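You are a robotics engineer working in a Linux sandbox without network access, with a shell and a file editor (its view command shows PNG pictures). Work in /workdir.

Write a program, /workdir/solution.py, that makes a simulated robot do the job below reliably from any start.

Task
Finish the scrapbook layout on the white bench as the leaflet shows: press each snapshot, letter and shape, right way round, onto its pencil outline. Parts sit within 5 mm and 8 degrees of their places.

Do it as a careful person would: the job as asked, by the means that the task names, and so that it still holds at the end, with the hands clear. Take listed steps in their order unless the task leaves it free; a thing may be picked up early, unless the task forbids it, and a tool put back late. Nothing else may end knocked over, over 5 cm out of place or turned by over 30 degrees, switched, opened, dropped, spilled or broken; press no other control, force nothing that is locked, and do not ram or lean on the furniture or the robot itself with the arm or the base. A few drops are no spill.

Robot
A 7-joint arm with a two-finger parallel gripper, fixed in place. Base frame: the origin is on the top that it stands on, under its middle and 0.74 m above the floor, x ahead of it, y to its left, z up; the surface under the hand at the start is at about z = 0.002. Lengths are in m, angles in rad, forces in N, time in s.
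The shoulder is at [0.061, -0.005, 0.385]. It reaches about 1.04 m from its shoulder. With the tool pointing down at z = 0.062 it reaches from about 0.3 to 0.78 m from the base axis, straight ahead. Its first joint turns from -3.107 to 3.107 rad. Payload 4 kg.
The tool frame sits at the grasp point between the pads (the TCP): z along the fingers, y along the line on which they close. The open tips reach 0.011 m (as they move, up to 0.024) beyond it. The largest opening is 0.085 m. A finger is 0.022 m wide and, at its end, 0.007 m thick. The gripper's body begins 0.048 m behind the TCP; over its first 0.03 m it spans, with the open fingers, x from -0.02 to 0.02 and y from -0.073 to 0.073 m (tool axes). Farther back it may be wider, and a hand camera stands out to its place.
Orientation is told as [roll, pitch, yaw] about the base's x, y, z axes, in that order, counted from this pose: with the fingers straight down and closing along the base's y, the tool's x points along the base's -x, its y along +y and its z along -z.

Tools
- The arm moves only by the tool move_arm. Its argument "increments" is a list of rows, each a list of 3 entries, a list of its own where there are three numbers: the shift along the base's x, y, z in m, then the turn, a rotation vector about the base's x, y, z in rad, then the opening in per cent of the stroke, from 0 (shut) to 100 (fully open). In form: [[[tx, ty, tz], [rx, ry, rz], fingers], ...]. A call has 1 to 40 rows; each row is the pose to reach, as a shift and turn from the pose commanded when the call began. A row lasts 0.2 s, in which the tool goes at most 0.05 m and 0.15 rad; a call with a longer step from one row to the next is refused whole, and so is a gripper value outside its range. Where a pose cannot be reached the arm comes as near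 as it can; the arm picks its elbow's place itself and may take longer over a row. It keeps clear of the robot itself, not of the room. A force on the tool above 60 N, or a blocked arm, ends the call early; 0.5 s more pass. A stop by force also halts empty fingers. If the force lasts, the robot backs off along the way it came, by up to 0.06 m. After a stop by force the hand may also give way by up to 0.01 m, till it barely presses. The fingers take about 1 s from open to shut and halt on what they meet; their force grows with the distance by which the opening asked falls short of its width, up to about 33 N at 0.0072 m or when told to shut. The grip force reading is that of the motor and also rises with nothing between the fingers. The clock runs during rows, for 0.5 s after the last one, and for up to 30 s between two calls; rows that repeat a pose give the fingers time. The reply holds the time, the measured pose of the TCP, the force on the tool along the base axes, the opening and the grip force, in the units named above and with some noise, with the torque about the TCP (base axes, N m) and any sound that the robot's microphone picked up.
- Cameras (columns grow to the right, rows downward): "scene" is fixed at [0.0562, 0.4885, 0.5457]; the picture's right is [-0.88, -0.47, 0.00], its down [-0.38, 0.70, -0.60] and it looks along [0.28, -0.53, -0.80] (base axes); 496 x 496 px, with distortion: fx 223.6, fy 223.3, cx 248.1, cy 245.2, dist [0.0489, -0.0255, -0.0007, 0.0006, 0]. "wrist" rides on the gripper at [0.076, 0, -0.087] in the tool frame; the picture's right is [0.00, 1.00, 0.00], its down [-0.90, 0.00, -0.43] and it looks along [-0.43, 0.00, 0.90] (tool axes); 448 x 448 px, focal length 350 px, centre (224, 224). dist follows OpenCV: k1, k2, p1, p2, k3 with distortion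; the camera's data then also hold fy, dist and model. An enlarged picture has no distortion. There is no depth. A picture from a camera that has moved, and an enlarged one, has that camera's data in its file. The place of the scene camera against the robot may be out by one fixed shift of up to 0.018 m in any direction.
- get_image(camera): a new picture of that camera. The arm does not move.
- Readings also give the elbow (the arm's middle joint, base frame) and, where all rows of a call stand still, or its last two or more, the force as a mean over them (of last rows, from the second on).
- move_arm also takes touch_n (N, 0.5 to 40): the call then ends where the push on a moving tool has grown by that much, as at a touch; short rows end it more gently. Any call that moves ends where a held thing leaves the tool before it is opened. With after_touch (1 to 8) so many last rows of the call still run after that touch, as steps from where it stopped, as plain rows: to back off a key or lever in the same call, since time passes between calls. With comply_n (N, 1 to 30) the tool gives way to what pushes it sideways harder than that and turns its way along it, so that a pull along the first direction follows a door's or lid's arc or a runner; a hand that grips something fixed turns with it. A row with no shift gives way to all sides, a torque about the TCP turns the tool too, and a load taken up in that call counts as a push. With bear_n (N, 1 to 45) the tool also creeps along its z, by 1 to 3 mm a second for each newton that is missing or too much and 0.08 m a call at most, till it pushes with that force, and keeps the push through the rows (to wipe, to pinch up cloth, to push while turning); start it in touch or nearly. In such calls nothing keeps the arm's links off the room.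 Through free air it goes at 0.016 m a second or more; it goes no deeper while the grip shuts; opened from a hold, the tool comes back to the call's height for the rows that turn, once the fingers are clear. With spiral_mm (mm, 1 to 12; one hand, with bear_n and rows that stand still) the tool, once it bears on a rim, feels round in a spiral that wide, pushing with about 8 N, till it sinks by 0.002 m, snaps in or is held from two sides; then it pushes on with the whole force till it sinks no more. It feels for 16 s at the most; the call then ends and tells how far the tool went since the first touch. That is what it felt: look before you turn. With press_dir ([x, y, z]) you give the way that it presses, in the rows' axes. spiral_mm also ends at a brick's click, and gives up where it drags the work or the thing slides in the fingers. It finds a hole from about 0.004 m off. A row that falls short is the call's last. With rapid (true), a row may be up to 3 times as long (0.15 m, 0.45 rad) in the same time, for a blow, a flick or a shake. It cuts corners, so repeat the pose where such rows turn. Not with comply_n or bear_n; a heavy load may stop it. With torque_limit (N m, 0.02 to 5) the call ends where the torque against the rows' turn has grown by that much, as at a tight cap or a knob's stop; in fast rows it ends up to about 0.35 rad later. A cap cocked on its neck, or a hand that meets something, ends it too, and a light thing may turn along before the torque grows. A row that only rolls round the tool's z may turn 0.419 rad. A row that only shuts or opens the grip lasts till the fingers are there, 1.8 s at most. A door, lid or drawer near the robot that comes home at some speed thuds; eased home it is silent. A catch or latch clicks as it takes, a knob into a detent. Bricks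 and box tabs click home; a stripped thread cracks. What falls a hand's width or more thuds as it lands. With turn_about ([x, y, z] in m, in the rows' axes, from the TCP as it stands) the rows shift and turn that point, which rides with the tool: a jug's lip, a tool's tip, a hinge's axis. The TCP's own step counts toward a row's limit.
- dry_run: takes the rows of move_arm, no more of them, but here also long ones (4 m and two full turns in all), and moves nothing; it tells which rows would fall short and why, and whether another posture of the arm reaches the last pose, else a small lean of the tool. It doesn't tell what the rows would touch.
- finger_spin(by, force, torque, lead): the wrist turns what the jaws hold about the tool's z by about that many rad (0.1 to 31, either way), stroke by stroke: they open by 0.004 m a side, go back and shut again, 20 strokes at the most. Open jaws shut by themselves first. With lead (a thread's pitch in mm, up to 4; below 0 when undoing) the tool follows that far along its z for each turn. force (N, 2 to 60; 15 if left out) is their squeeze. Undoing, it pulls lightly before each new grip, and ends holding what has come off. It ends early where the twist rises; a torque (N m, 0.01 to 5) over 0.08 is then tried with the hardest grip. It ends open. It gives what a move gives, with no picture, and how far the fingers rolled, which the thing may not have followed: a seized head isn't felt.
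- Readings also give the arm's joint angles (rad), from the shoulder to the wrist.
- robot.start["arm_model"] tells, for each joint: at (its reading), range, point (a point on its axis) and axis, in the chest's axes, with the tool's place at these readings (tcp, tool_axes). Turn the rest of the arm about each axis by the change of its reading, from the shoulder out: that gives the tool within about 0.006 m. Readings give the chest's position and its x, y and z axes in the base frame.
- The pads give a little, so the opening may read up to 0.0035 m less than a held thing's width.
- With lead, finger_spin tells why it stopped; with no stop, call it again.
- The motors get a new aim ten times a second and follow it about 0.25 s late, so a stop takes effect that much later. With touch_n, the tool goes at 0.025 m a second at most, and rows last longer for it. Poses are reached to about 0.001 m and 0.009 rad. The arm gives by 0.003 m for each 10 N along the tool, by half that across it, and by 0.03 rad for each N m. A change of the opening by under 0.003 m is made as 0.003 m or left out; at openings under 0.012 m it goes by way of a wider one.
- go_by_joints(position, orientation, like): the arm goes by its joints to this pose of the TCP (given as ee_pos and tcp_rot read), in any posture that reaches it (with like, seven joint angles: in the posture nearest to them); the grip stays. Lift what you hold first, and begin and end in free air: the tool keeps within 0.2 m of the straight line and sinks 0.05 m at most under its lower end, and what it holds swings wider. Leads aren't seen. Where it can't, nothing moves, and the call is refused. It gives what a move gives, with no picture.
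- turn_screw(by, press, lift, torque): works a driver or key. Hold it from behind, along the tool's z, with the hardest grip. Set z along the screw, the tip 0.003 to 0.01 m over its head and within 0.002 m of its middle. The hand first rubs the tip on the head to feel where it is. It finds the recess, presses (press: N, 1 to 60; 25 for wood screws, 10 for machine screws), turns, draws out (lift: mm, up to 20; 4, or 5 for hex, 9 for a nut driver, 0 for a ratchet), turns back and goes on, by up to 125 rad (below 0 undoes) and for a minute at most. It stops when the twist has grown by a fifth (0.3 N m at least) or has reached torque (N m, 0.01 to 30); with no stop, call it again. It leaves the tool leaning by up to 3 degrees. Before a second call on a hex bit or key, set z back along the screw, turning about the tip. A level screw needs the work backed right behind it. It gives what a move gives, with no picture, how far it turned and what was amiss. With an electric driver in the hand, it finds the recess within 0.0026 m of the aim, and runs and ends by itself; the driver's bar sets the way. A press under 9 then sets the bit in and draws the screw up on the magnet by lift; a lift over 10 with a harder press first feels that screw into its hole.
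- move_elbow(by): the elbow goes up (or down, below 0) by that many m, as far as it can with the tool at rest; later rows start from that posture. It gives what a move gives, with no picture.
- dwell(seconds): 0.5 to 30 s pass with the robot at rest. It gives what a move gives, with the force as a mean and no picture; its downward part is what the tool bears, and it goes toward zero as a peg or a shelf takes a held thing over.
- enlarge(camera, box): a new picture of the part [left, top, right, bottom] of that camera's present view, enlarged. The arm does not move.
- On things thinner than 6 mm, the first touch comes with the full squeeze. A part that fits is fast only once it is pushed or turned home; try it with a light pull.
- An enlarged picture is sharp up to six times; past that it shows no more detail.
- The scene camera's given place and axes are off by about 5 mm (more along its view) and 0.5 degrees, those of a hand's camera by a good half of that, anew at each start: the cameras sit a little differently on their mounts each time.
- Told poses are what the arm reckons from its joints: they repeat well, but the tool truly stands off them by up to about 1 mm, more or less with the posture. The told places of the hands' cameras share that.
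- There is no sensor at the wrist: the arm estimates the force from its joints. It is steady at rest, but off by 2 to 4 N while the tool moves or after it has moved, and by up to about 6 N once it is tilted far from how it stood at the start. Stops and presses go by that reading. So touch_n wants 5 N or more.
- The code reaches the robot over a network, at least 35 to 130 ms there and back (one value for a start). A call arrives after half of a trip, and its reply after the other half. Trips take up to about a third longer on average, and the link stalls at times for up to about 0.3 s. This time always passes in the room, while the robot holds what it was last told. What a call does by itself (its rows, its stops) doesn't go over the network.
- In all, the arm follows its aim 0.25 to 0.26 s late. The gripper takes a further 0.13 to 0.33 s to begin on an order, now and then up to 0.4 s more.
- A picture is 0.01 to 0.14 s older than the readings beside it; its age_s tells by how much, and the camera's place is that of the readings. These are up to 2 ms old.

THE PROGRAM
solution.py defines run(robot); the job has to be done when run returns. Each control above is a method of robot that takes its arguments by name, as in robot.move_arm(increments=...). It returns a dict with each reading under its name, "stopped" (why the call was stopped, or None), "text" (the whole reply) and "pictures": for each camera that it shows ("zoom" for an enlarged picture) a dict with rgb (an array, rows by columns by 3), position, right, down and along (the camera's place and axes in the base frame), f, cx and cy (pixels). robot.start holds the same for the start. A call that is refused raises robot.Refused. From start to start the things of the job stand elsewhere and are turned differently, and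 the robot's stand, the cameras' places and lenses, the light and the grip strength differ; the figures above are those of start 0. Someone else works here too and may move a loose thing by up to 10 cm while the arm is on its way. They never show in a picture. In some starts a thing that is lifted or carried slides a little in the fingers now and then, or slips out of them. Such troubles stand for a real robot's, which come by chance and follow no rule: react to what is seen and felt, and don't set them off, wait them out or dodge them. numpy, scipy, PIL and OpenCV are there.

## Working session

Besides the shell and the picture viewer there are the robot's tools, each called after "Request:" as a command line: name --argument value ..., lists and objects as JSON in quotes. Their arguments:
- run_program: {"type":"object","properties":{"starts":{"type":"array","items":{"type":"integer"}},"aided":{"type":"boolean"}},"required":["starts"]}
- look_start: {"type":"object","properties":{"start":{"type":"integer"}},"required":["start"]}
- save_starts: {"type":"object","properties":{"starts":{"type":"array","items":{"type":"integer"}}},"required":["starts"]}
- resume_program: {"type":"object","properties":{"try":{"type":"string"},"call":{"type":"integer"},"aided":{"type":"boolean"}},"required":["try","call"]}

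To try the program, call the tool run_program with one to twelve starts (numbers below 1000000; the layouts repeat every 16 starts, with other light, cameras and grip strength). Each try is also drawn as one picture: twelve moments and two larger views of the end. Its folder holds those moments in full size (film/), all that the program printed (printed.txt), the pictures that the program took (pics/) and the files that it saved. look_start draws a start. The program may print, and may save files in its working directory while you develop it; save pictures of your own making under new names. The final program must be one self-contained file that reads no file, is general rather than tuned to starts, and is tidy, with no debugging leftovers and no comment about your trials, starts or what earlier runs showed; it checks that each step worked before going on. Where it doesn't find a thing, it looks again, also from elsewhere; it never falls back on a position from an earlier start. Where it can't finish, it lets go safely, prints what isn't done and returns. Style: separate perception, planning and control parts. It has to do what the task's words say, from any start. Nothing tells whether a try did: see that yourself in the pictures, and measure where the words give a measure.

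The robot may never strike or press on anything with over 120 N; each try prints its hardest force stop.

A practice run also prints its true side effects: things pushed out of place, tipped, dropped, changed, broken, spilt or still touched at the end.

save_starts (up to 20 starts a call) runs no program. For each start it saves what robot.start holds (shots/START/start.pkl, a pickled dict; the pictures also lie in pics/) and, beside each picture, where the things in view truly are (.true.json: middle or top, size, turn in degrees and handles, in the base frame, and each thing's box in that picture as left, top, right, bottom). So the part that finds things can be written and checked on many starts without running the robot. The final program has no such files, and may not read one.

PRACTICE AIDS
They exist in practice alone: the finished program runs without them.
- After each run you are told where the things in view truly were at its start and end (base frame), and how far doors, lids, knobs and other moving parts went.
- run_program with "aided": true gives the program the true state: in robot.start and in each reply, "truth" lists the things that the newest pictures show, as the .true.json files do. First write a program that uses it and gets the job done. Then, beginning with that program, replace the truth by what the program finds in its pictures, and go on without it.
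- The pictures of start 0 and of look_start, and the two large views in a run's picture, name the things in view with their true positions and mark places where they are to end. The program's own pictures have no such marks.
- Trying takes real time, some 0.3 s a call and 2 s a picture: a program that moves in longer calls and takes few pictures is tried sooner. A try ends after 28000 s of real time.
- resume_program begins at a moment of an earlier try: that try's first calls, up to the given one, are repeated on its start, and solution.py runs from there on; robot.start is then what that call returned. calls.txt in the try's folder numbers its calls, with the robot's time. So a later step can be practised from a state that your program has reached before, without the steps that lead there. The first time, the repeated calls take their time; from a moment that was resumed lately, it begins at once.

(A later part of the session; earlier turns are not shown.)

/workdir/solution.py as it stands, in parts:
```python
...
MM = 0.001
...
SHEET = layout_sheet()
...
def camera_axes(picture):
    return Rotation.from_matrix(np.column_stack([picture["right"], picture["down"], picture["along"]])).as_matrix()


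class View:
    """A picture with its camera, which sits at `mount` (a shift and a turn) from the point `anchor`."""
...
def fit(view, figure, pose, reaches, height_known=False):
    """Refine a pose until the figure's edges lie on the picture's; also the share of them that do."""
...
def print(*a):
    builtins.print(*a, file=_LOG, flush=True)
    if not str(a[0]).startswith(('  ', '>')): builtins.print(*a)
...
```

```bash
cd /workdir && cat > dev/t6.py <<'E'
import pickle,re,time,numpy as np,sys
exec(open('solution.py').read().split('# ---- development')[0])
np.set_printoptions(precision=2,suppress=True,linewidth=200)
for run,k,true in (('008_start0',0,[0.31,0.12,0.004,-np.pi/2]),('010_start1',1,[0.31,0.17,0.004,-np.pi/2]),('010_start9',9,[0.31,0.02,0.004,-np.pi/2]),('010_start3',3,[0.3751,-0.0636,0.004,-np.pi*0.75])):
    s=pickle.load(open(f'shots/{k}/start.pkl','rb')); true=np.array(true)
    p=s['pictures']['wrist']; lever=camera_axes(p).T@(p['position']-np.array(s['ee_pos']))
    mount=np.append(lever,np.zeros(3)); print(run,'lever',lever*1e3,'f',p['f'],p['cx'],p.get('dist'))
    st=[x for x in pickle.load(open(f'runs/{run}/store.pkl','rb')) if 'wrist' in x[2]['pictures']]
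    for n,name,r,last in st[:(12 if k==3 else 3)]:
        pic=r['pictures']['wrist']; v=View(pic,last['ee_pos'],mount)
        pose,share=fit(v,SHEET,true,(10*MM,4*MM,2*MM,1.5*MM))
        d=pose-true; dl=v.axes.T@d[:3]
        print('  ',n,'dist %.3f'%np.linalg.norm(v.position-true[:3]),'err',d*[1e3,1e3,1e3,57.3],'in cam',dl*1e3,'share %.2f'%share,'pos diff',(v.position-pic['position'])*1e3,'age',pic.get('age_s'), 'rot',last['tcp_rot'])
E
python3 dev/t6.py
```

```text
008_start0 lever [  -1.57  -31.83 -110.77] f 350.1 224.0 None
   3 dist 0.333 err [-2.27 -1.78 -3.79  0.06] in cam [-2.75  0.26  3.89] share 0.94 pos diff [-0.91  0.69 -0.41] age 0.045 rot [-0.003, 0.298, -1.201]
   6 dist 0.236 err [ 1.7   2.16 -3.88  0.11] in cam [-2.75 -0.58  3.84] share 0.92 pos diff [1.65 2.62 0.14] age 0.031 rot [0.0, 0.3, 2.482]
   8 dist 0.196 err [ 2.5  -0.17 -4.35  0.07] in cam [-2.28 -0.49  4.44] share 0.83 pos diff [ 1.43  0.21 -0.03] age 0.031 rot [0.0, 0.103, 1.084]
010_start1 lever [  -1.05  -31.3  -110.51] f 350.1 224.0 None
   4 dist 0.335 err [-0.72 -2.68 -6.61 -0.37] in cam [-2.08  0.86  6.81] share 0.89 pos diff [-1.15 -0.04 -0.41] age 0.047 rot [0.002, 0.296, -0.995]
   7 dist 0.233 err [-1.74  1.19 -6.32 -0.42] in cam [-1.08  0.21  6.57] share 0.89 pos diff [-0.6   2.13  0.03] age 0.028 rot [0.0, 0.199, 3.084]
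   10 dist 0.194 err [ 1.04  2.3  -6.44 -0.39] in cam [-1.26  0.53  6.78] share 0.78 pos diff [0.72 1.66 0.11] age 0.035 rot [-0.005, 0.197, 1.681]
010_start9 lever [  -1.53  -30.89 -110.13] f 350.1 224.0 None
   4 dist 0.335 err [-1.75 -0.3   0.51 -0.04] in cam [-1.75  0.42 -0.46] share 0.91 pos diff [-2.71  0.63 -0.59] age 0.129 rot [0.0, 0.3, -1.598]
   7 dist 0.238 err [ 1.97  0.34  0.25 -0.02] in cam [-2.    0.15 -0.22] share 0.85 pos diff [ 0.31  2.26 -0.33] age 0.117 rot [0.0, 0.295, 1.682]
   10 dist 0.199 err [ 0.24  1.97  0.22 -0.05] in cam [-1.98 -0.01 -0.25] share 0.81 pos diff [-1.77  2.96 -0.26] age 0.122 rot [0.002, -0.002, 3.082]
010_start3 lever [  -0.89  -31.58 -110.77] f 350.1 224.0 None
   4 dist 0.336 err [-0.59 -2.97 10.73 -0.24] in cam [  0.15   4.5  -10.2 ] share 0.91 pos diff [-0.75  1.34  0.13] age 0.076 rot [0.003, 0.304, -1.798]
   7 dist 0.250 err [-2.01  0.42 10.62 -0.2 ] in cam [-0.34  4.52 -9.82] share 0.94 pos diff [-0.07  2.12  0.17] age 0.09 rot [-0.005, 0.201, 3.077]
   10 dist 0.210 err [ 0.33  3.18 10.67 -0.22] in cam [ -0.74   4.62 -10.11] share 0.90 pos diff [0.64 1.26 0.22] age 0.101 rot [-0.004, 0.3, 1.682]
   32 dist 0.557 err [-1.52  3.12 11.83 -0.15] in cam [  0.4    5.08 -11.22] share 0.81 pos diff [0.66 1.51 0.08] age 0.1 rot [-0.005, 0.302, 1.885]
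   35 dist 0.350 err [-0.73  2.59 10.93 -0.23] in cam [ -0.11   4.27 -10.42] share 0.93 pos diff [0.8  1.69 0.24] age 0.072 rot [0.0, 0.296, 1.881]
   38 dist 0.250 err [-2.04  0.12 10.81 -0.2 ] in cam [ -0.39   4.48 -10.04] share 0.93 pos diff [-0.39  2.09  0.29] age 0.092 rot [0.002, 0.208, -2.999]
   41 dist 0.211 err [-0.87 -2.22 10.71 -0.26] in cam [-0.79  4.78 -9.84] share 0.85 pos diff [-0.85  1.01  0.  ] age 0.095 rot [0.0, 0.201, -1.602]
   62 dist 0.604 err [ 0.23 -2.06 12.15 -0.38] in cam [  0.25   3.75 -11.73] share 0.64 pos diff [-0.9   1.31 -0.  ] age 0.088 rot [-0.005, 0.304, -1.599]
   65 dist 0.351 err [-0.4  -3.   10.79 -0.23] in cam [  0.27   4.55 -10.24] share 0.89 pos diff [-0.6   1.19 -0.19] age 0.071 rot [-0.004, 0.299, -1.798]
   68 dist 0.250 err [-2.05  0.49 10.73 -0.2 ] in cam [-0.35  4.6  -9.91] share 0.94 pos diff [-0.25  2.14  0.27] age 0.088 rot [0.002, 0.198, 3.085]
   71 dist 0.211 err [ 0.48  3.02 10.5  -0.2 ] in cam [-0.87  4.4  -9.98] share 0.89 pos diff [ 0.8   1.22 -0.  ] age 0.086 rot [-0.003, 0.302, 1.682]
   93 dist 0.557 err [-1.38  2.54 11.93 -0.17] in cam [  0.49   4.54 -11.4 ] share 0.80 pos diff [0.73 1.51 0.11] age 0.099 rot [-0.001, 0.298, 1.882]
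```

```bash
cd /workdir && awk 'NR>=405 && NR<=625' runs/010_start1/log.txt | grep -v " pic " | sed 's/ el [0-9.]* *//; s/ T$//' | cut -c1-215
```

```text
    sight letter N [0.2086 0.0575 0.011  4.7523] like 0.97 share 0.90 dguess [-0.2  0.2 -0.   0. ] err [-0.4 -1.5 -0.   2.3] tilt 0
> lay letter U
> approach letter U 
  #290 t410.3 J0.05 [0.3107, 0.1699, 0.2036] [-0.002, 0.002, 1.609] F [2.7, 2.7, 0.1] w 0.0525 0.1 q [0.63, 0.34, 0.05, 2.26, -0.03, 0.55, -2.1]T
  #291 t415.0 J0.01 [0.3938, 0.4879, 0.0854] [0.005, 0.399, 1.613] F [0.4, 1.0, 2.2] w 0.0525 0.1 q [1.08, 1.3, 0.04, 0.69, 0.17, 1.5, -2.64]T
  #292 t416.0 n2 [0.3928, 0.4885, 0.0853] [-0.009, 0.402, 1.606] F [1.6, 1.5, 1.1] w 0.0525 0.1 q [1.09, 1.29, 0.04, 0.7, 0.17, 1.49, -2.65]T
    sight letter U [0.3964 0.4608 0.0187 4.7531] like 0.96 share 0.96 dguess [ 2.  -2.8  0.2  0. ] err [ 0.4 -0.2  0.7  2.3] tilt 0
> grasp letter U grip 90 twist -9.42 lean 0.4 tip -2.0
  #295 t417.8 n4 [0.3962, 0.464, 0.0503] [-0.009, 0.402, 1.606] F [0.0, 0.0, 1.6] w 0.0525 0.1 q [1.07, 1.29, 0.05, 0.84, 0.17, 1.36, -2.65]T
  #296 t419.5 n6T [0.3957, 0.4638, 0.0348] [0.002, 0.4, 1.611] F [2.2, 0.8, 0.2] w 0.0525 0.1 q [1.07, 1.32, 0.05, 0.83, 0.17, 1.35, -2.65]T
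  #297 t421.3 n3 [0.3961, 0.4643, 0.0353] [0.002, 0.4, 1.611] F [1.1, 1.3, 0.6] w 0.0375 2.5 q [1.07, 1.32, 0.05, 0.82, 0.17, 1.35, -2.65]T
> carry letter U grip 90 twist -9.42 lean 0.4 tip -2.0 
  #298 t422.7 n4 [0.3963, 0.4642, 0.0549] [0.002, 0.4, 1.611] F [0.4, -0.1, 0.5] w 0.0375 2.7 q [1.07, 1.28, 0.05, 0.83, 0.17, 1.37, -2.64]T
  #299 t426.2 n18 [0.2324, 0.15, 0.0558] [0.0, 0.398, 1.611] F [3.0, -0.1, 1.9] w 0.0363 0.1 q [1.2, 0.88, 0.26, 2.29, 0.08, 0.32, -2.62]stopped in row 15: the held thing left the tool; the commanded pose is 
  #300 t427.2 n2 [0.2321, 0.1499, 0.0581] [0.002, 0.4, 1.611] F [2.0, -1.0, 2.6] w 0.0363 0.1 q [1.2, 0.88, 0.26, 2.29, 0.08, 0.33, -2.62]T
> survey 
  #301 t428.4 n3 [0.2326, 0.1503, 0.0706] [0.0, 0.4, 1.611] F [0.3, 1.3, 2.2] w 0.0363 0.1 q [1.21, 0.84, 0.26, 2.29, 0.09, 0.36, -2.61]T
  #302 t430.9 J0.01 [0.2338, 0.1487, 0.231] [-0.002, 0.299, 2.48] F [0.6, 0.5, -0.2] w 0.0363 0.1 q [1.13, 0.17, 0.04, 2.45, 0.5, 0.64, -2.18]T
  #303 t432.4 n2 [0.2338, 0.1488, 0.2308] [-0.002, 0.299, 2.487] F [0.8, 1.0, 0.5] w 0.0852 0.1 q [1.13, 0.17, 0.04, 2.45, 0.5, 0.63, -2.18]T
    sight letter U [0.2667 0.2176 0.0187 4.7954] like 0.96 share 0.82 dguess [ 1.  -0.8  4.8  2.4] err [-3.3 -1.4  0.7  1.8] tilt 13
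While laying the letter U: stopped in row 15: the held thing left the tool; the commanded pose is now the measured one
> let_go
  #306 t434.4 n3 [0.2338, 0.1488, 0.2308] [-0.002, 0.299, 2.487] F [0.8, 1.0, 0.5] w 0.0852 0.0 q [1.13, 0.17, 0.04, 2.45, 0.5, 0.63, -2.18]T
> lay letter U
> approach letter U 
  #307 t437.3 J0.04 [0.2644, 0.2464, 0.0862] [0.002, 0.501, 1.653] F [0.4, -0.7, 1.3] w 0.0852 0.0 q [1.19, 0.89, 0.11, 1.89, 0.24, 0.82, -2.79]T
  #308 t438.8 n2 [0.2639, 0.2472, 0.086] [0.002, 0.501, 1.653] F [0.1, 1.3, 0.8] w 0.0525 0.1 q [1.2, 0.89, 0.13, 1.89, 0.21, 0.81, -2.77]T
    sight letter U [0.2707 0.219  0.011  4.7986] like 0.95 share 0.86 dguess [ 4.   1.4 -7.8  0.2] err [ 0.7 -0.  -7.   1.9] tilt 13
> grasp letter U grip 90 twist -9.42 lean 0.5 tip 1.0
  #311 t440.6 n4 [0.2705, 0.2216, 0.045] [-0.005, 0.497, 1.656] F [-0.8, -0.7, 1.5] w 0.0525 0.0 q [1.22, 0.98, 0.2, 1.95, 0.18, 0.65, -2.72]T
  #312 t442.2 n5T [0.2704, 0.2227, 0.03] [-0.003, 0.499, 1.656] F [-1.0, 1.1, 2.1] w 0.0525 0.0 q [1.22, 1.01, 0.2, 1.94, 0.17, 0.63, -2.72]T
  #313 t443.8 n3 [0.2704, 0.2224, 0.0302] [-0.005, 0.499, 1.656] F [-0.3, 1.4, 2.7] w 0.0372 2.6 q [1.22, 1.01, 0.2, 1.94, 0.17, 0.63, -2.72]T
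> carry letter U grip 90 twist -9.42 lean 0.5 tip 1.0 
  #314 t445.2 n4 [0.2704, 0.2225, 0.0581] [0.004, 0.503, 1.66] F [1.4, -0.9, 0.6] w 0.0372 2.7 q [1.22, 0.94, 0.2, 1.95, 0.17, 0.69, -2.7]T
  #315 t447.2 n7 [0.206, 0.1001, 0.0586] [-0.002, 0.499, 1.613] F [1.3, 0.2, 1.3] w 0.0372 2.8 q [1.28, 0.94, 0.3, 2.39, 0.08, 0.27, -2.65]T
    sight letter U [0.2059 0.0965 0.039  4.752 ] like 0.87 share 0.77 dguess [-0.4 -0.9  0.   0.1] err [-0.1 -0.5 -8.   1.3] tilt 13
  #317 t448.6 n3 [0.207, 0.1012, 0.0393] [-0.002, 0.501, 1.613] F [-0.3, -0.4, 1.8] w 0.0372 2.5 q [1.27, 1.0, 0.29, 2.37, 0.06, 0.23, -2.65]T
  #318 t450.4 n5T [0.2067, 0.1008, 0.0297] [0.0, 0.501, 1.613] F [0.2, 1.3, 1.9] w 0.0372 3.0 q [1.27, 1.03, 0.28, 2.37, 0.05, 0.2, -2.65]stopped in row 5: the force on the tool changed by as much as was aske 
  #319 t452.0 n3 [0.2067, 0.1008, 0.0296] [0.0, 0.501, 1.613] F [0.1, 1.2, 1.1] w 0.0519 0.0 q [1.27, 1.03, 0.28, 2.37, 0.05, 0.2, -2.65]T
  #320 t453.2 n3 [0.2065, 0.1008, 0.0446] [0.0, 0.499, 1.613] F [0.3, 1.7, 2.3] w 0.0519 0.1 q [1.28, 0.98, 0.3, 2.38, 0.05, 0.24, -2.64]T
  #321 t454.6 n4 [0.2055, 0.1276, 0.0781] [0.0, 0.499, 1.613] F [0.4, 0.1, 2.2] w 0.0519 0.0 q [1.33, 0.86, 0.31, 2.32, 0.04, 0.42, -2.64]T
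    sight letter U [0.207  0.0986 0.011  4.7639] like 0.97 share 0.94 dguess [ 0.6  1.2 -0.   0.7] err [ 0.  -0.4 -0.   1.9] tilt 0
> press letter U
  #323 t456.5 n2 [0.2076, 0.0982, 0.0619] [-0.002, 0.398, 1.606] F [0.4, -1.0, -0.3] w 0.0 32.3 q [1.2, 0.89, 0.29, 2.48, 0.06, 0.13, -2.57]T
  #324 t457.7 n3 [0.2066, 0.0977, 0.0454] [-0.002, 0.398, 1.607] F [0.1, 2.1, 0.3] w 0.0 32.2 q [1.2, 0.95, 0.28, 2.47, 0.04, 0.08, -2.57]T
  #325 t458.9 n3 [0.2068, 0.0978, 0.0455] [-0.002, 0.398, 1.606] F [0.2, 2.2, 0.4] w 0.0 33.0 q [1.2, 0.95, 0.28, 2.47, 0.04, 0.08, -2.57]T
  #326 t460.7 n5T [0.207, 0.0987, 0.0357] [0.003, 0.401, 1.609] F [0.1, 1.9, 2.8] w 0.0 32.6 q [1.19, 0.98, 0.26, 2.45, 0.03, 0.06, -2.57]stopped in row 5: the force on the tool changed by as much as was aske 
  #327 t461.7 n2 [0.207, 0.0987, 0.0356] [0.003, 0.403, 1.609] F [0.6, 1.9, 7.9] w 0.0 34.1 q [1.19, 0.98, 0.26, 2.45, 0.03, 0.06, -2.57]T
  #328 t462.6 n2 [0.207, 0.0987, 0.0355] [0.003, 0.403, 1.607] F [0.9, 2.1, 10.8] w 0.0 33.7 q [1.19, 0.98, 0.26, 2.45, 0.03, 0.06, -2.57]T
  #329 t463.8 n3 [0.2067, 0.0985, 0.0355] [-0.004, 0.398, 1.611] F [1.6, 2.1, 11.0] w 0.0 33.8 q [1.2, 0.98, 0.27, 2.46, 0.03, 0.05, -2.57]T
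  #330 t465.0 n3 [0.2065, 0.0982, 0.0475] [-0.002, 0.398, 1.611] F [1.1, -0.5, 1.3] w 0.0 32.6 q [1.2, 0.94, 0.28, 2.47, 0.03, 0.08, -2.56]T
  #331 t466.4 n4 [0.2065, 0.1197, 0.084] [0.002, 0.398, 1.613] F [0.3, -0.7, 1.5] w 0.0519 0.0 q [1.26, 0.8, 0.3, 2.42, 0.02, 0.28, -2.55]T
    sight letter U [0.2068 0.0983 0.011  4.7654] like 0.98 share 1.00 dguess [-0.2 -0.3  0.   0.1] err [-0.2 -0.7 -0.   2. ] tilt 0
> lay letter F
> approach letter F 
  #333 t471.7 J0.04 [0.2364, 0.5464, 0.1565] [-0.004, 0.298, 1.611] F [2.2, 0.7, 0.7] w 0.0519 0.0 q [1.32, 1.09, 0.05, 0.9, 0.05, 1.44, -2.84]T
  #334 t472.8 J0.04 [0.2367, 0.5464, 0.0868] [-0.004, 0.298, 1.611] F [0.9, 0.3, 2.4] w 0.0519 0.0 q [1.33, 1.18, 0.06, 0.92, 0.04, 1.32, -2.84]T
  #335 t473.8 n2 [0.2358, 0.5457, 0.0866] [0.004, 0.303, 1.604] F [1.0, 0.1, 1.4] w 0.0519 0.1 q [1.32, 1.19, 0.06, 0.92, 0.04, 1.33, -2.85]T
    sight letter F [0.2407 0.5268 0.0187 4.7503] like 0.97 share 0.92 dguess [3.6 3.8 0.5 0. ] err [ 0.7 -0.2  0.7  2.2] tilt 0
> grasp letter F grip 90 twist -9.42 lean 0.3 tip -2.0
  #338 t475.4 n3 [0.2403, 0.5332, 0.0495] [0.004, 0.303, 1.604] F [2.1, 1.2, 2.2] w 0.0519 0.1 q [1.32, 1.22, 0.06, 0.97, 0.03, 1.24, -2.84]T
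  #339 t477.0 n5T [0.2405, 0.534, 0.0347] [0.004, 0.303, 1.604] F [0.5, 0.5, 1.3] w 0.0519 0.0 q [1.32, 1.25, 0.06, 0.96, 0.03, 1.22, -2.84]T
  #340 t478.1 n3 [0.2402, 0.5343, 0.0352] [-0.002, 0.3, 1.607] F [1.0, -0.6, 2.1] w 0.0369 5.9 q [1.32, 1.24, 0.07, 0.97, 0.04, 1.21, -2.84]T
> carry letter F grip 90 twist -9.42 lean 0.3 tip -2.0 
  #341 t479.3 n4 [0.24, 0.5339, 0.0555] [-0.002, 0.3, 1.607] F [1.0, -0.5, 2.0] w 0.0369 0.1 q [1.32, 1.21, 0.07, 0.98, 0.03, 1.24, -2.84]stopped in row 4: the held thing left the tool; the commanded pose is  
  #342 t480.2 n2 [0.2401, 0.5341, 0.0577] [-0.002, 0.302, 1.607] F [0.8, 0.2, 2.0] w 0.0369 0.0 q [1.32, 1.21, 0.07, 0.98, 0.03, 1.24, -2.84]T
> survey 
  #343 t481.2 n2 [0.24, 0.5337, 0.0685] [-0.002, 0.302, 1.607] F [0.5, 2.5, 2.8] w 0.0369 0.1 q [1.32, 1.19, 0.07, 0.98, 0.03, 1.26, -2.83]T
  #344 t484.6 J0.00 [0.2419, 0.533, 0.2313] [0.0, 0.299, 2.684] F [0.9, 0.1, 0.8] w 0.0369 0.0 q [1.42, 0.81, 0.05, 1.25, 0.27, 1.18, -1.96]T
  #345 t486.2 n2 [0.2419, 0.5329, 0.231] [0.0, 0.299, 2.684] F [0.9, 0.1, 0.9] w 0.0852 0.0 q [1.42, 0.81, 0.05, 1.25, 0.27, 1.18, -1.96]T
    sight letter F [0.2397 0.5257 0.0187 4.7706] like 0.99 share 1.00 dguess [ 1.3 -0.3  4.8  1.2] err [-0.3 -1.3  0.7  2.3] tilt 0
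While laying the letter F: stopped in row 4: the held thing left the tool; the commanded pose is now the measured one
> let_go
  #348 t488.4 n3 [0.2419, 0.5329, 0.231] [0.0, 0.299, 2.684] F [0.9, 0.1, 0.8] w 0.0852 0.1 q [1.42, 0.81, 0.05, 1.25, 0.27, 1.18, -1.96]T
> lay letter F
> approach letter F 
  #349 t496.0 J0.00 [0.2383, 0.5487, 0.087] [0.002, -0.299, -1.514] F [1.9, -0.8, 3.0] w 0.0852 0.0 q [1.31, 1.19, 0.01, 0.91, 0.08, 1.33, 0.29]T
  #350 t497.0 n2 [0.2383, 0.5487, 0.087] [0.002, -0.299, -1.514] F [1.9, -0.8, 3.0] w 0.0525 0.2 q [1.31, 1.19, 0.01, 0.91, 0.09, 1.33, 0.29]T
    sight letter F [0.2389 0.527  0.0187 4.7713] like 0.93 share 0.77 dguess [-0.8  1.3 -0.   0. ] err [-1.1 -0.   0.7  2.4] tilt 0
> grasp letter F grip 90 twist -6.28 lean -0.3 tip -2.0
  #353 t498.8 n4 [0.239, 0.5341, 0.0499] [0.002, -0.299, -1.514] F [0.0, 1.2, 2.4] w 0.0525 0.0 q [1.3, 1.22, 0.01, 0.98, 0.09, 1.23, 0.29]T
  #354 t500.5 n6T [0.2385, 0.5342, 0.0347] [0.002, -0.299, -1.514] F [2.0, 0.3, 2.9] w 0.0525 0.1 q [1.3, 1.24, 0.01, 0.98, 0.09, 1.21, 0.28]T
  #355 t502.3 n3 [0.2382, 0.5345, 0.0351] [-0.003, -0.302, -1.511] F [0.9, -0.9, 1.6] w 0.0372 3.2 q [1.3, 1.24, 0.01, 0.97, 0.09, 1.22, 0.29]T
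> carry letter F grip 90 twist -6.28 lean -0.3 tip -2.0 
  #356 t503.7 n4 [0.238, 0.5341, 0.0548] [-0.003, -0.302, -1.511] F [1.4, 0.5, 0.6] w 0.0372 3.2 q [1.3, 1.21, 0.01, 0.98, 0.09, 1.24, 0.29]T
  #357 t506.1 n17 [0.2194, 0.3107, 0.0547] [-0.002, -0.297, -1.52] F [-0.4, 0.6, 1.3] w 0.0363 0.0 q [1.23, 0.89, 0.04, 1.92, 0.15, 0.61, 0.29]stopped in row 10: the held thing left the tool; the commanded pose is 
  #358 t507.0 n2 [0.2191, 0.3109, 0.0588] [-0.002, -0.299, -1.52] F [1.8, -0.5, 1.0] w 0.0363 0.0 q [1.23, 0.88, 0.04, 1.92, 0.15, 0.62, 0.29]T
> survey 
  #359 t508.1 n2 [0.2193, 0.3108, 0.07] [-0.002, -0.299, -1.52] F [0.9, 0.9, 1.7] w 0.0363 0.1 q [1.23, 0.86, 0.04, 1.92, 0.15, 0.64, 0.29]T
  #360 t510.9 J0.01 [0.2195, 0.3129, 0.2313] [0.0, 0.296, -1.597] F [2.7, -0.3, 1.5] w 0.0363 0.2 q [0.89, 0.25, -0.07, 2.33, -0.44, 0.35, 0.98]T
  #361 t512.3 n2 [0.2192, 0.3124, 0.2307] [0.0, 0.306, -1.604] F [2.7, 0.1, 1.7] w 0.0852 0.0 q [0.87, 0.25, -0.09, 2.34, -0.46, 0.33, 1.0]T
    sight letter F [0.2209 0.385  0.01   4.7335] like 0.92 share 0.70 dguess [-0.  -0.5 -4.  -2.2] err [ -4.1  -0.  -14.    2.2] tilt 21
While laying the letter F: stopped in row 10: the held thing left the tool; the commanded pose is now the measured one
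> let_go
  #364 t514.4 n3 [0.2192, 0.3125, 0.2307] [0.0, 0.306, -1.604] F [2.8, 0.0, 1.8] w 0.0852 0.1 q [0.87, 0.25, -0.09, 2.34, -0.46, 0.33, 1.0]T
> lay letter F
> approach letter F 
  #365 t526.6 J0.05 [0.22, 0.4118, 0.079] [-0.002, 0.401, 1.59] F [-0.4, -0.3, 0.8] w 0.0852 0.1 q [1.32, 1.01, 0.08, 1.45, 0.07, 1.07, -2.87]T
  #366 t527.6 n2 [0.2205, 0.4123, 0.079] [-0.002, 0.403, 1.59] F [0.1, 0.9, 0.8] w 0.0525 0.0 q [1.32, 1.01, 0.08, 1.44, 0.07, 1.07, -2.87]T
    sight letter F [0.2238 0.3847 0.0187 4.7408] like 0.88 share 0.69 dguess [ 2.9 -0.3  8.8  0.4] err [-1.2 -0.3 -5.3  2.6] tilt 21
    sight letter P [0.2251 0.3849 0.01   4.7776] like 0.85 share 0.58 dguess [ 1.3  0.2 -8.8  2.1] err [-193.9  223.9   -1.     5.7] tilt 0
    sight letter O [0.2248 0.3815 0.01   4.6997] like 0.21 share 0.16 dguess [ 1.  -3.2 -8.8 -2.4] err [-191.2  179.5   -1.     0.3] tilt 0
    sight letter R [0.225  0.3838 0.01   4.7686] like 0.63 share 0.39 dguess [ 1.2 -0.9 -8.8  1.6] err [-190.   140.8   -1.     1.2] tilt 0
    sight letter C [0.2252 0.3823 0.01   4.4781] like 0.38 share 0.19 dguess [  1.4  -2.4  -8.8 -15.1] err [-186.8  101.3   -1.   -12.4] tilt 0
    sight letter N [0.2257 0.3834 0.01   4.8263] like 0.49 share 0.19 dguess [ 2.  -1.3 -8.8  4.9] err [ 16.7 324.4  -1.    6.5] tilt 0
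    sight letter U [0.2247 0.3835 0.01   4.735 ] like 0.38 share 0.27 dguess [ 0.9 -1.2 -8.8 -0.3] err [ 17.7 284.5  -1.    0.3] tilt 0
> grasp letter F grip 90 twist -9.42 lean 0.4 tip 0.4
  #369 t530.0 n3 [0.2235, 0.3901, 0.0524] [0.003, 0.396, 1.6] F [0.8, -0.9, 2.5] w 0.0525 0.0 q [1.35, 1.03, 0.14, 1.53, 0.0, 0.96, -2.79]T
  #370 t531.8 n6T [0.2233, 0.3903, 0.0377] [0.003, 0.396, 1.6] F [0.3, -1.5, 1.7] w 0.0525 0.1 q [1.35, 1.06, 0.14, 1.52, 0.0, 0.93, -2.79]T
  #371 t533.6 n3 [0.2242, 0.3908, 0.0375] [0.003, 0.396, 1.6] F [0.2, -2.0, 0.7] w 0.0363 0.1 q [1.35, 1.06, 0.14, 1.52, 0.0, 0.94, -2.79]T
  #372 t534.8 n3 [0.2241, 0.3908, 0.0374] [-0.002, 0.403, 1.599] F [1.5, -0.8, 1.1] w 0.0333 0.1 q [1.35, 1.07, 0.15, 1.52, 0.0, 0.94, -2.8]T
  #373 t536.0 n3 [0.2244, 0.3911, 0.038] [-0.001, 0.402, 1.599] F [2.3, 0.6, 3.5] w 0.0297 1.0 q [1.35, 1.07, 0.15, 1.51, 0.0, 0.95, -2.8]T
> carry letter F grip 90 twist -9.42 lean 0.4 tip 0.4 
  #374 t537.2 n3 [0.2236, 0.3907, 0.0574] [-0.001, 0.403, 1.599] F [-0.1, 0.1, 2.7] w 0.0291 0.2 q [1.36, 1.03, 0.16, 1.52, 0.0, 0.97, -2.8]T
  #375 t540.0 n11 [0.2043, 0.143, 0.0577] [-0.002, 0.399, 1.606] F [2.7, -0.6, 2.5] w 0.0291 0.1 q [1.28, 0.88, 0.26, 2.35, -0.0, 0.27, -2.6]T
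> survey 
  #376 t541.2 n3 [0.2044, 0.1432, 0.0704] [-0.002, 0.399, 1.606] F [0.5, -0.6, 0.5] w 0.0291 0.0 q [1.29, 0.84, 0.28, 2.36, 0.0, 0.31, -2.6]T
  #377 t543.8 J0.03 [0.2059, 0.1418, 0.2307] [0.002, 0.297, 2.48] F [0.3, -1.7, 1.8] w 0.0291 0.1 q [1.25, 0.14, 0.05, 2.49, 0.47, 0.65, -2.26]T
  #378 t545.3 n2 [0.2062, 0.1417, 0.2305] [-0.005, 0.3, 2.487] F [-0.2, 1.2, 1.1] w 0.0852 0.1 q [1.26, 0.13, 0.05, 2.5, 0.48, 0.64, -2.27]T
    sight letter F [0.3624 0.2789 0.0187 6.3045] like 0.48 share 0.52 dguess [-1.2 -2.5  4.8 89.6] err [ 145.4 -104.1   -1.3   91.2] tilt 15
    sight letter F [0.3322 0.0849 0.011  6.6204] like 0.58 share 0.44 dguess [  2.   -0.8  -3.  107.7] err [ 115.2 -298.1   -9.   109.3] tilt 15
    sight letter F [0.2132 0.0648 0.011  2.0848] like 0.55 share 0.19 dguess [   0.7   -0.3   -3.  -152.2] err [  -3.8 -318.2   -9.  -150.6] tilt 15
  #383 t547.9 n2 [0.2124, 0.1647, 0.235] [-0.005, 0.3, 2.487] F [0.6, 0.5, 2.0] w 0.0852 0.1 q [1.26, 0.17, 0.04, 2.43, 0.46, 0.68, -2.24]T
    sight letter F [0.213  0.0654 0.0187 2.0725] like 0.50 share 0.21 dguess [  -0.6   -0.4    4.8 -152.9] err [  -4.  -317.6   -1.3 -151.3] tilt 15
    sight letter F [0.3331 0.0848 0.011  6.612 ] like 0.59 share 0.33 dguess [  1.7  -1.7  -3.  107.2] err [ 116.1 -298.2   -9.   108.8] tilt 15
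    sight letter F [0.3685 0.0528 0.0187 3.6347] like 0.51 share 0.24 dguess [ -2.5  -0.3   4.8 -63.4] err [ 151.5 -330.2   -1.3  -61.7] tilt 15
  #388 t551.1 J0.03 [0.3121, 0.1689, 0.2347] [0.003, 0.297, 2.489] F [1.2, 1.2, 3.0] w 0.0852 0.0 q [0.95, 0.27, 0.07, 2.28, 0.47, 0.65, -1.92]T
  #389 t552.2 n2 [0.3115, 0.1685, 0.2347] [-0.007, 0.3, 2.477] F [2.1, 0.9, 2.0] w 0.0852 0.0 q [0.96, 0.26, 0.08, 2.29, 0.48, 0.64, -1.94]T
    sight letter F [0.4182 0.1655 0.011  4.7112] like 0.80 share 0.62 dguess [ 1.3  0.4 -3.  -1.7] err [ 201.2 -217.5   -9.    -0.1] tilt 15
    sight letter P [0.4182 0.1645 0.011  4.7091] like 0.98 share 1.00 dguess [-0.  -0.9  0.  -0.1] err [-0.8  3.5 -0.   1.8] tilt 0
    sight letter F [0.4104 0.2475 0.011  4.7885] like 0.71 share 0.70 dguess [ 1.5  1.3 -3.   2.7] err [ 193.4 -135.5   -9.     4.4] tilt 15
    sight letter P [0.4105 0.2466 0.011  4.7903] like 0.83 share 0.71 dguess [ 0.1 -0.9  0.   0.1] err [-8.5 85.6 -0.   6.5] tilt 0
    sight letter F [0.2129 0.0598 0.011  2.0779] like 0.52 share 0.19 dguess [  -2.1   -1.8   -3.  -152.6] err [  -4.1 -323.2   -9.  -150.9] tilt 15
  #394 t559.8 J0.07 [0.2733, -0.0766, 0.2236] [0.0, 0.0, 2.484] F [1.9, -0.7, 2.5] w 0.0852 0.0 q [-0.29, 0.15, 0.07, 2.44, -0.02, 0.55, -0.28]T
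  #395 t560.7 n2 [0.2742, -0.0776, 0.225] [0.0, 0.0, 2.484] F [1.8, 0.3, 1.6] w 0.0852 0.1 q [-0.29, 0.14, 0.07, 2.44, -0.02, 0.56, -0.28]T
    sight letter F [0.2046 0.0635 0.011  2.0676] like 0.52 share 0.19 dguess [  -0.8    0.4   -3.  -153.2] err [ -12.4 -319.5   -9.  -151.5] tilt 15
    sight letter F [0.3663 0.115  0.011  6.3283] like 0.58 share 0.62 dguess [ 0.3  4.2 -3.  91. ] err [ 149.3 -268.    -9.    92.6] tilt 15
    sight letter F [0.3249 0.0794 0.0187 6.6261] like 0.58 share 0.40 dguess [  1.8  -4.4   4.8 108. ] err [ 107.9 -303.6   -1.3  109.6] tilt 15
  #400 t567.0 J0.04 [0.4119, 0.1727, 0.2348] [0.003, 0.296, 2.482] F [1.2, 0.5, 2.8] w 0.0852 0.1 q [0.76, 0.39, 0.1, 2.06, 0.41, 0.66, -1.65]T
  #401 t568.0 n2 [0.4118, 0.1725, 0.2347] [-0.003, 0.307, 2.48] F [1.1, 0.5, 2.5] w 0.0852 0.0 q [0.77, 0.39, 0.11, 2.07, 0.43, 0.65, -1.67]T
    sight letter F [0.4185 0.161  0.011  4.7112] like 0.79 share 0.60 dguess [ 0.2  0.  -3.  -1.7] err [ 201.5 -222.    -9.    -0.1] tilt 15
    sight letter P [0.4185 0.16   0.011  4.709 ] like 0.98 share 1.00 dguess [-0.  -0.9  0.  -0.1] err [-0.5 -1.  -0.   1.8] tilt 0
    sight letter F [0.4108 0.2431 0.011  4.7891] like 0.71 share 0.69 dguess [ 0.5  1.  -3.   2.8] err [ 193.8 -139.9   -9.     4.4] tilt 15
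    sight letter P [0.4109 0.2422 0.011  4.7902] like 0.84 share 0.71 dguess [ 0.1 -0.9  0.   0.1] err [-8.1 81.2 -0.   6.5] tilt 0
    sight letter F [0.336  0.0781 0.0187 6.5911] like 0.59 share 0.35 dguess [  2.1  -0.2   4.8 106. ] err [ 119.  -304.9   -1.3  107.6] tilt 15
  #406 t572.4 J0.01 [0.2047, 0.3644, 0.2344] [-0.003, 0.298, 2.681] F [0.3, 0.3, 2.0] w 0.0852 0.1 q [1.44, 0.48, 0.04, 1.91, 0.35, 0.87, -2.11]T
  #407 t573.4 n2 [0.2046, 0.3655, 0.2357] [0.0, 0.305, 2.681] F [0.7, 0.1, 2.9] w 0.0852 0.0 q [1.45, 0.48, 0.04, 1.9, 0.35, 0.89, -2.11]T
    sight letter F [0.215  0.3825 0.01   4.7721] like 0.92 share 0.72 dguess [-0.4  0.8 -4.   1.8] err [ -2.   -0.5 -10.    3.4] tilt 15
While laying the letter F: it slipped out of the fingers
> let_go
  #410 t575.6 n3 [0.2046, 0.3655, 0.2357] [0.0, 0.305, 2.681] F [0.7, 0.1, 3.0] w 0.0852 0.1 q [1.45, 0.48, 0.04, 1.9, 0.35, 0.89, -2.11]T
> lay letter F
> approach letter F 
  TRUTH moved foam sticker f [0.217, 0.383, 0.012] -90.0 -> [0.18, 0.405, 0.007] -100.0 0
  #411 t578.9 J0.04 [0.2127, 0.416, 0.0761] [0.002, 0.501, 1.633] F [0.1, 1.0, 1.4] w 0.0852 0.0 q [1.36, 1.08, 0.07, 1.32, 0.09, 1.21, -2.87]T
  TRUTH moved foam sticker f [0.18, 0.405, 0.007] -100.0 -> [0.174, 0.409, 0.006] -99.0 0
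  #412 t580.4 n2 [0.213, 0.4154, 0.0774] [0.002, 0.501, 1.633] F [0.2, 0.0, 0.9] w 0.0519 0.0 q [1.36, 1.08, 0.07, 1.33, 0.1, 1.21, -2.87]T
    sight letter F [0.2331 0.3863 0.0187 5.8776] like 0.39 share 0.14 dguess [18.1  3.7  8.8 63.3] err [ 59.1 -22.7   8.7  75.8] tilt 0
> survey 
  #414 t583.8 J0.00 [0.2171, 0.3811, 0.2401] [0.002, 0.3, 2.682] F [2.4, 0.4, 3.0] w 0.0519 0.0 q [1.42, 0.5, 0.05, 1.84, 0.34, 0.92, -2.06]T
  #415 t585.3 n2 [0.2165, 0.3818, 0.2415] [0.002, 0.3, 2.682] F [2.5, -0.4, 2.5] w 0.0852 0.1 q [1.43, 0.5, 0.05, 1.83, 0.34, 0.92, -2.06]T
    sight letter F [0.1727 0.4057 0.01   4.5846] like 0.99 share 1.00 dguess [ -0.9   0.9  -4.  -10.7] err [-1.3 -3.3 -0.   1.7] tilt 0
  #418 t593.2 J0.03 [0.1753, 0.427, 0.0808] [0.003, -0.297, -1.698] F [0.7, 0.3, 2.3] w 0.0852 0.1 q [1.32, 0.96, -0.02, 1.54, 0.06, 0.94, 0.06]T
  #419 t594.2 n2 [0.1759, 0.426, 0.0805] [-0.002, -0.303, -1.697] F [0.0, -0.6, 2.1] w 0.0519 0.0 q [1.31, 0.96, -0.02, 1.54, 0.06, 0.95, 0.07]T
    sight letter F [0.1729 0.4085 0.01   4.585 ] like 0.95 share 0.75 dguess [ 0.2  2.8 -0.   0. ] err [-1.1 -0.5 -0.   1.7] tilt 0
> grasp letter F grip 90 twist -6.28 lean -0.3 tip 0.4
  #422 t595.8 n3 [0.1736, 0.4126, 0.0433] [-0.002, -0.303, -1.697] F [-0.8, -1.4, 1.2] w 0.0519 0.1 q [1.31, 1.01, -0.02, 1.58, 0.07, 0.85, 0.06]T
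  #423 t597.4 n5T [0.1735, 0.4126, 0.0286] [-0.002, -0.303, -1.697] F [0.8, 0.2, 1.8] w 0.0519 0.1 q [1.31, 1.04, -0.02, 1.58, 0.07, 0.82, 0.06]T
  #424 t598.9 n3 [0.1734, 0.4128, 0.029] [-0.002, -0.303, -1.698] F [0.9, 0.6, 2.1] w 0.0372 3.6 q [1.31, 1.04, -0.02, 1.58, 0.07, 0.82, 0.06]T
> carry letter F grip 90 twist -6.28 lean -0.3 tip 0.4 
  #425 t600.3 n4 [0.1736, 0.4132, 0.0573] [-0.002, -0.303, -1.697] F [-0.7, -1.2, 0.6] w 0.0372 3.6 q [1.31, 0.99, -0.03, 1.58, 0.07, 0.87, 0.06]T
  #426 t603.3 n12 [0.2041, 0.1414, 0.0569] [-0.004, -0.302, -1.534] F [-0.4, -1.1, 1.1] w 0.0372 3.6 q [1.14, 0.85, 0.16, 2.44, 0.33, 0.13, 0.26]T
    sight letter F [0.203  0.1394 0.039  4.7915] like 0.86 share 0.58 dguess [-1.8  2.1  0.   2.3] err [-1.   1.4  1.   2.5] tilt 0
  #428 t604.8 n3 [0.2044, 0.142, 0.038] [0.004, -0.298, -1.536] F [1.8, 0.0, 2.2] w 0.0372 2.9 q [1.16, 0.92, 0.18, 2.43, 0.33, 0.06, 0.25]T
  #429 t606.4 n4T [0.2045, 0.1424, 0.0294] [0.003, -0.297, -1.536] F [1.2, -0.8, 3.4] w 0.0372 3.1 q [1.17, 0.95, 0.19, 2.42, 0.32, 0.03, 0.24]stopped in row 4: the force on the tool changed by as much as was aske 
  #430 t607.6 n3 [0.2044, 0.1419, 0.0295] [-0.003, -0.302, -1.534] F [1.1, 0.1, 2.9] w 0.0519 0.0 q [1.16, 0.95, 0.18, 2.42, 0.33, 0.05, 0.25]T
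  #431 t608.8 n3 [0.2045, 0.1412, 0.0448] [-0.003, -0.3, -1.534] F [1.4, 0.0, 1.7] w 0.0519 0.0 q [1.15, 0.89, 0.17, 2.43, 0.33, 0.09, 0.25]T
  #432 t610.1 n4 [0.2046, 0.1584, 0.082] [-0.002, -0.3, -1.534] F [-0.7, -0.4, 0.8] w 0.0519 0.0 q [1.13, 0.75, 0.11, 2.39, 0.31, 0.27, 0.26]T
    sight letter F [0.2038 0.1382 0.011  4.7748] like 0.96 share 0.76 dguess [-1.   0.9 -0.   1.4] err [-1.2 -0.8 -0.   1.6] tilt 0
```

```bash
cd /workdir && ls && wc -l src/*.py dev/*.py && cat build.sh && ls runs
```

```text
build.sh
dev
pics
runs
shots
solution.py
src
start0
v
   252 src/a_shapes.py
   213 src/b_perception.py
   311 src/c_planning.py
   147 src/d_control.py
   356 src/e_job.py
    58 dev/base.py
    51 dev/cal0.py
    29 dev/e1.py
    28 dev/e2.py
    48 dev/e3.py
    60 dev/e4.py
    33 dev/kin.py
    69 dev/log.py
    54 dev/model0.py
    57 dev/model1.py
     8 dev/show.py
    24 dev/t1.py
    13 dev/t2.py
    19 dev/t3.py
    27 dev/t4.py
    27 dev/t5.py
    13 dev/t6.py
  1897 total
#!/bin/sh
cd /workdir
cat src/a_shapes.py src/b_perception.py src/c_planning.py src/d_control.py src/e_job.py > solution.py
[ "$1" = dev ] && cat dev/log.py >> solution.py
python3 -m py_compile solution.py && rm -rf __pycache__ && wc -l solution.py
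002_start3
003_start0
004_start0
005_start0
006_start0
007_start0
008_start0
009_start0
010_start1
010_start3
010_start9
```

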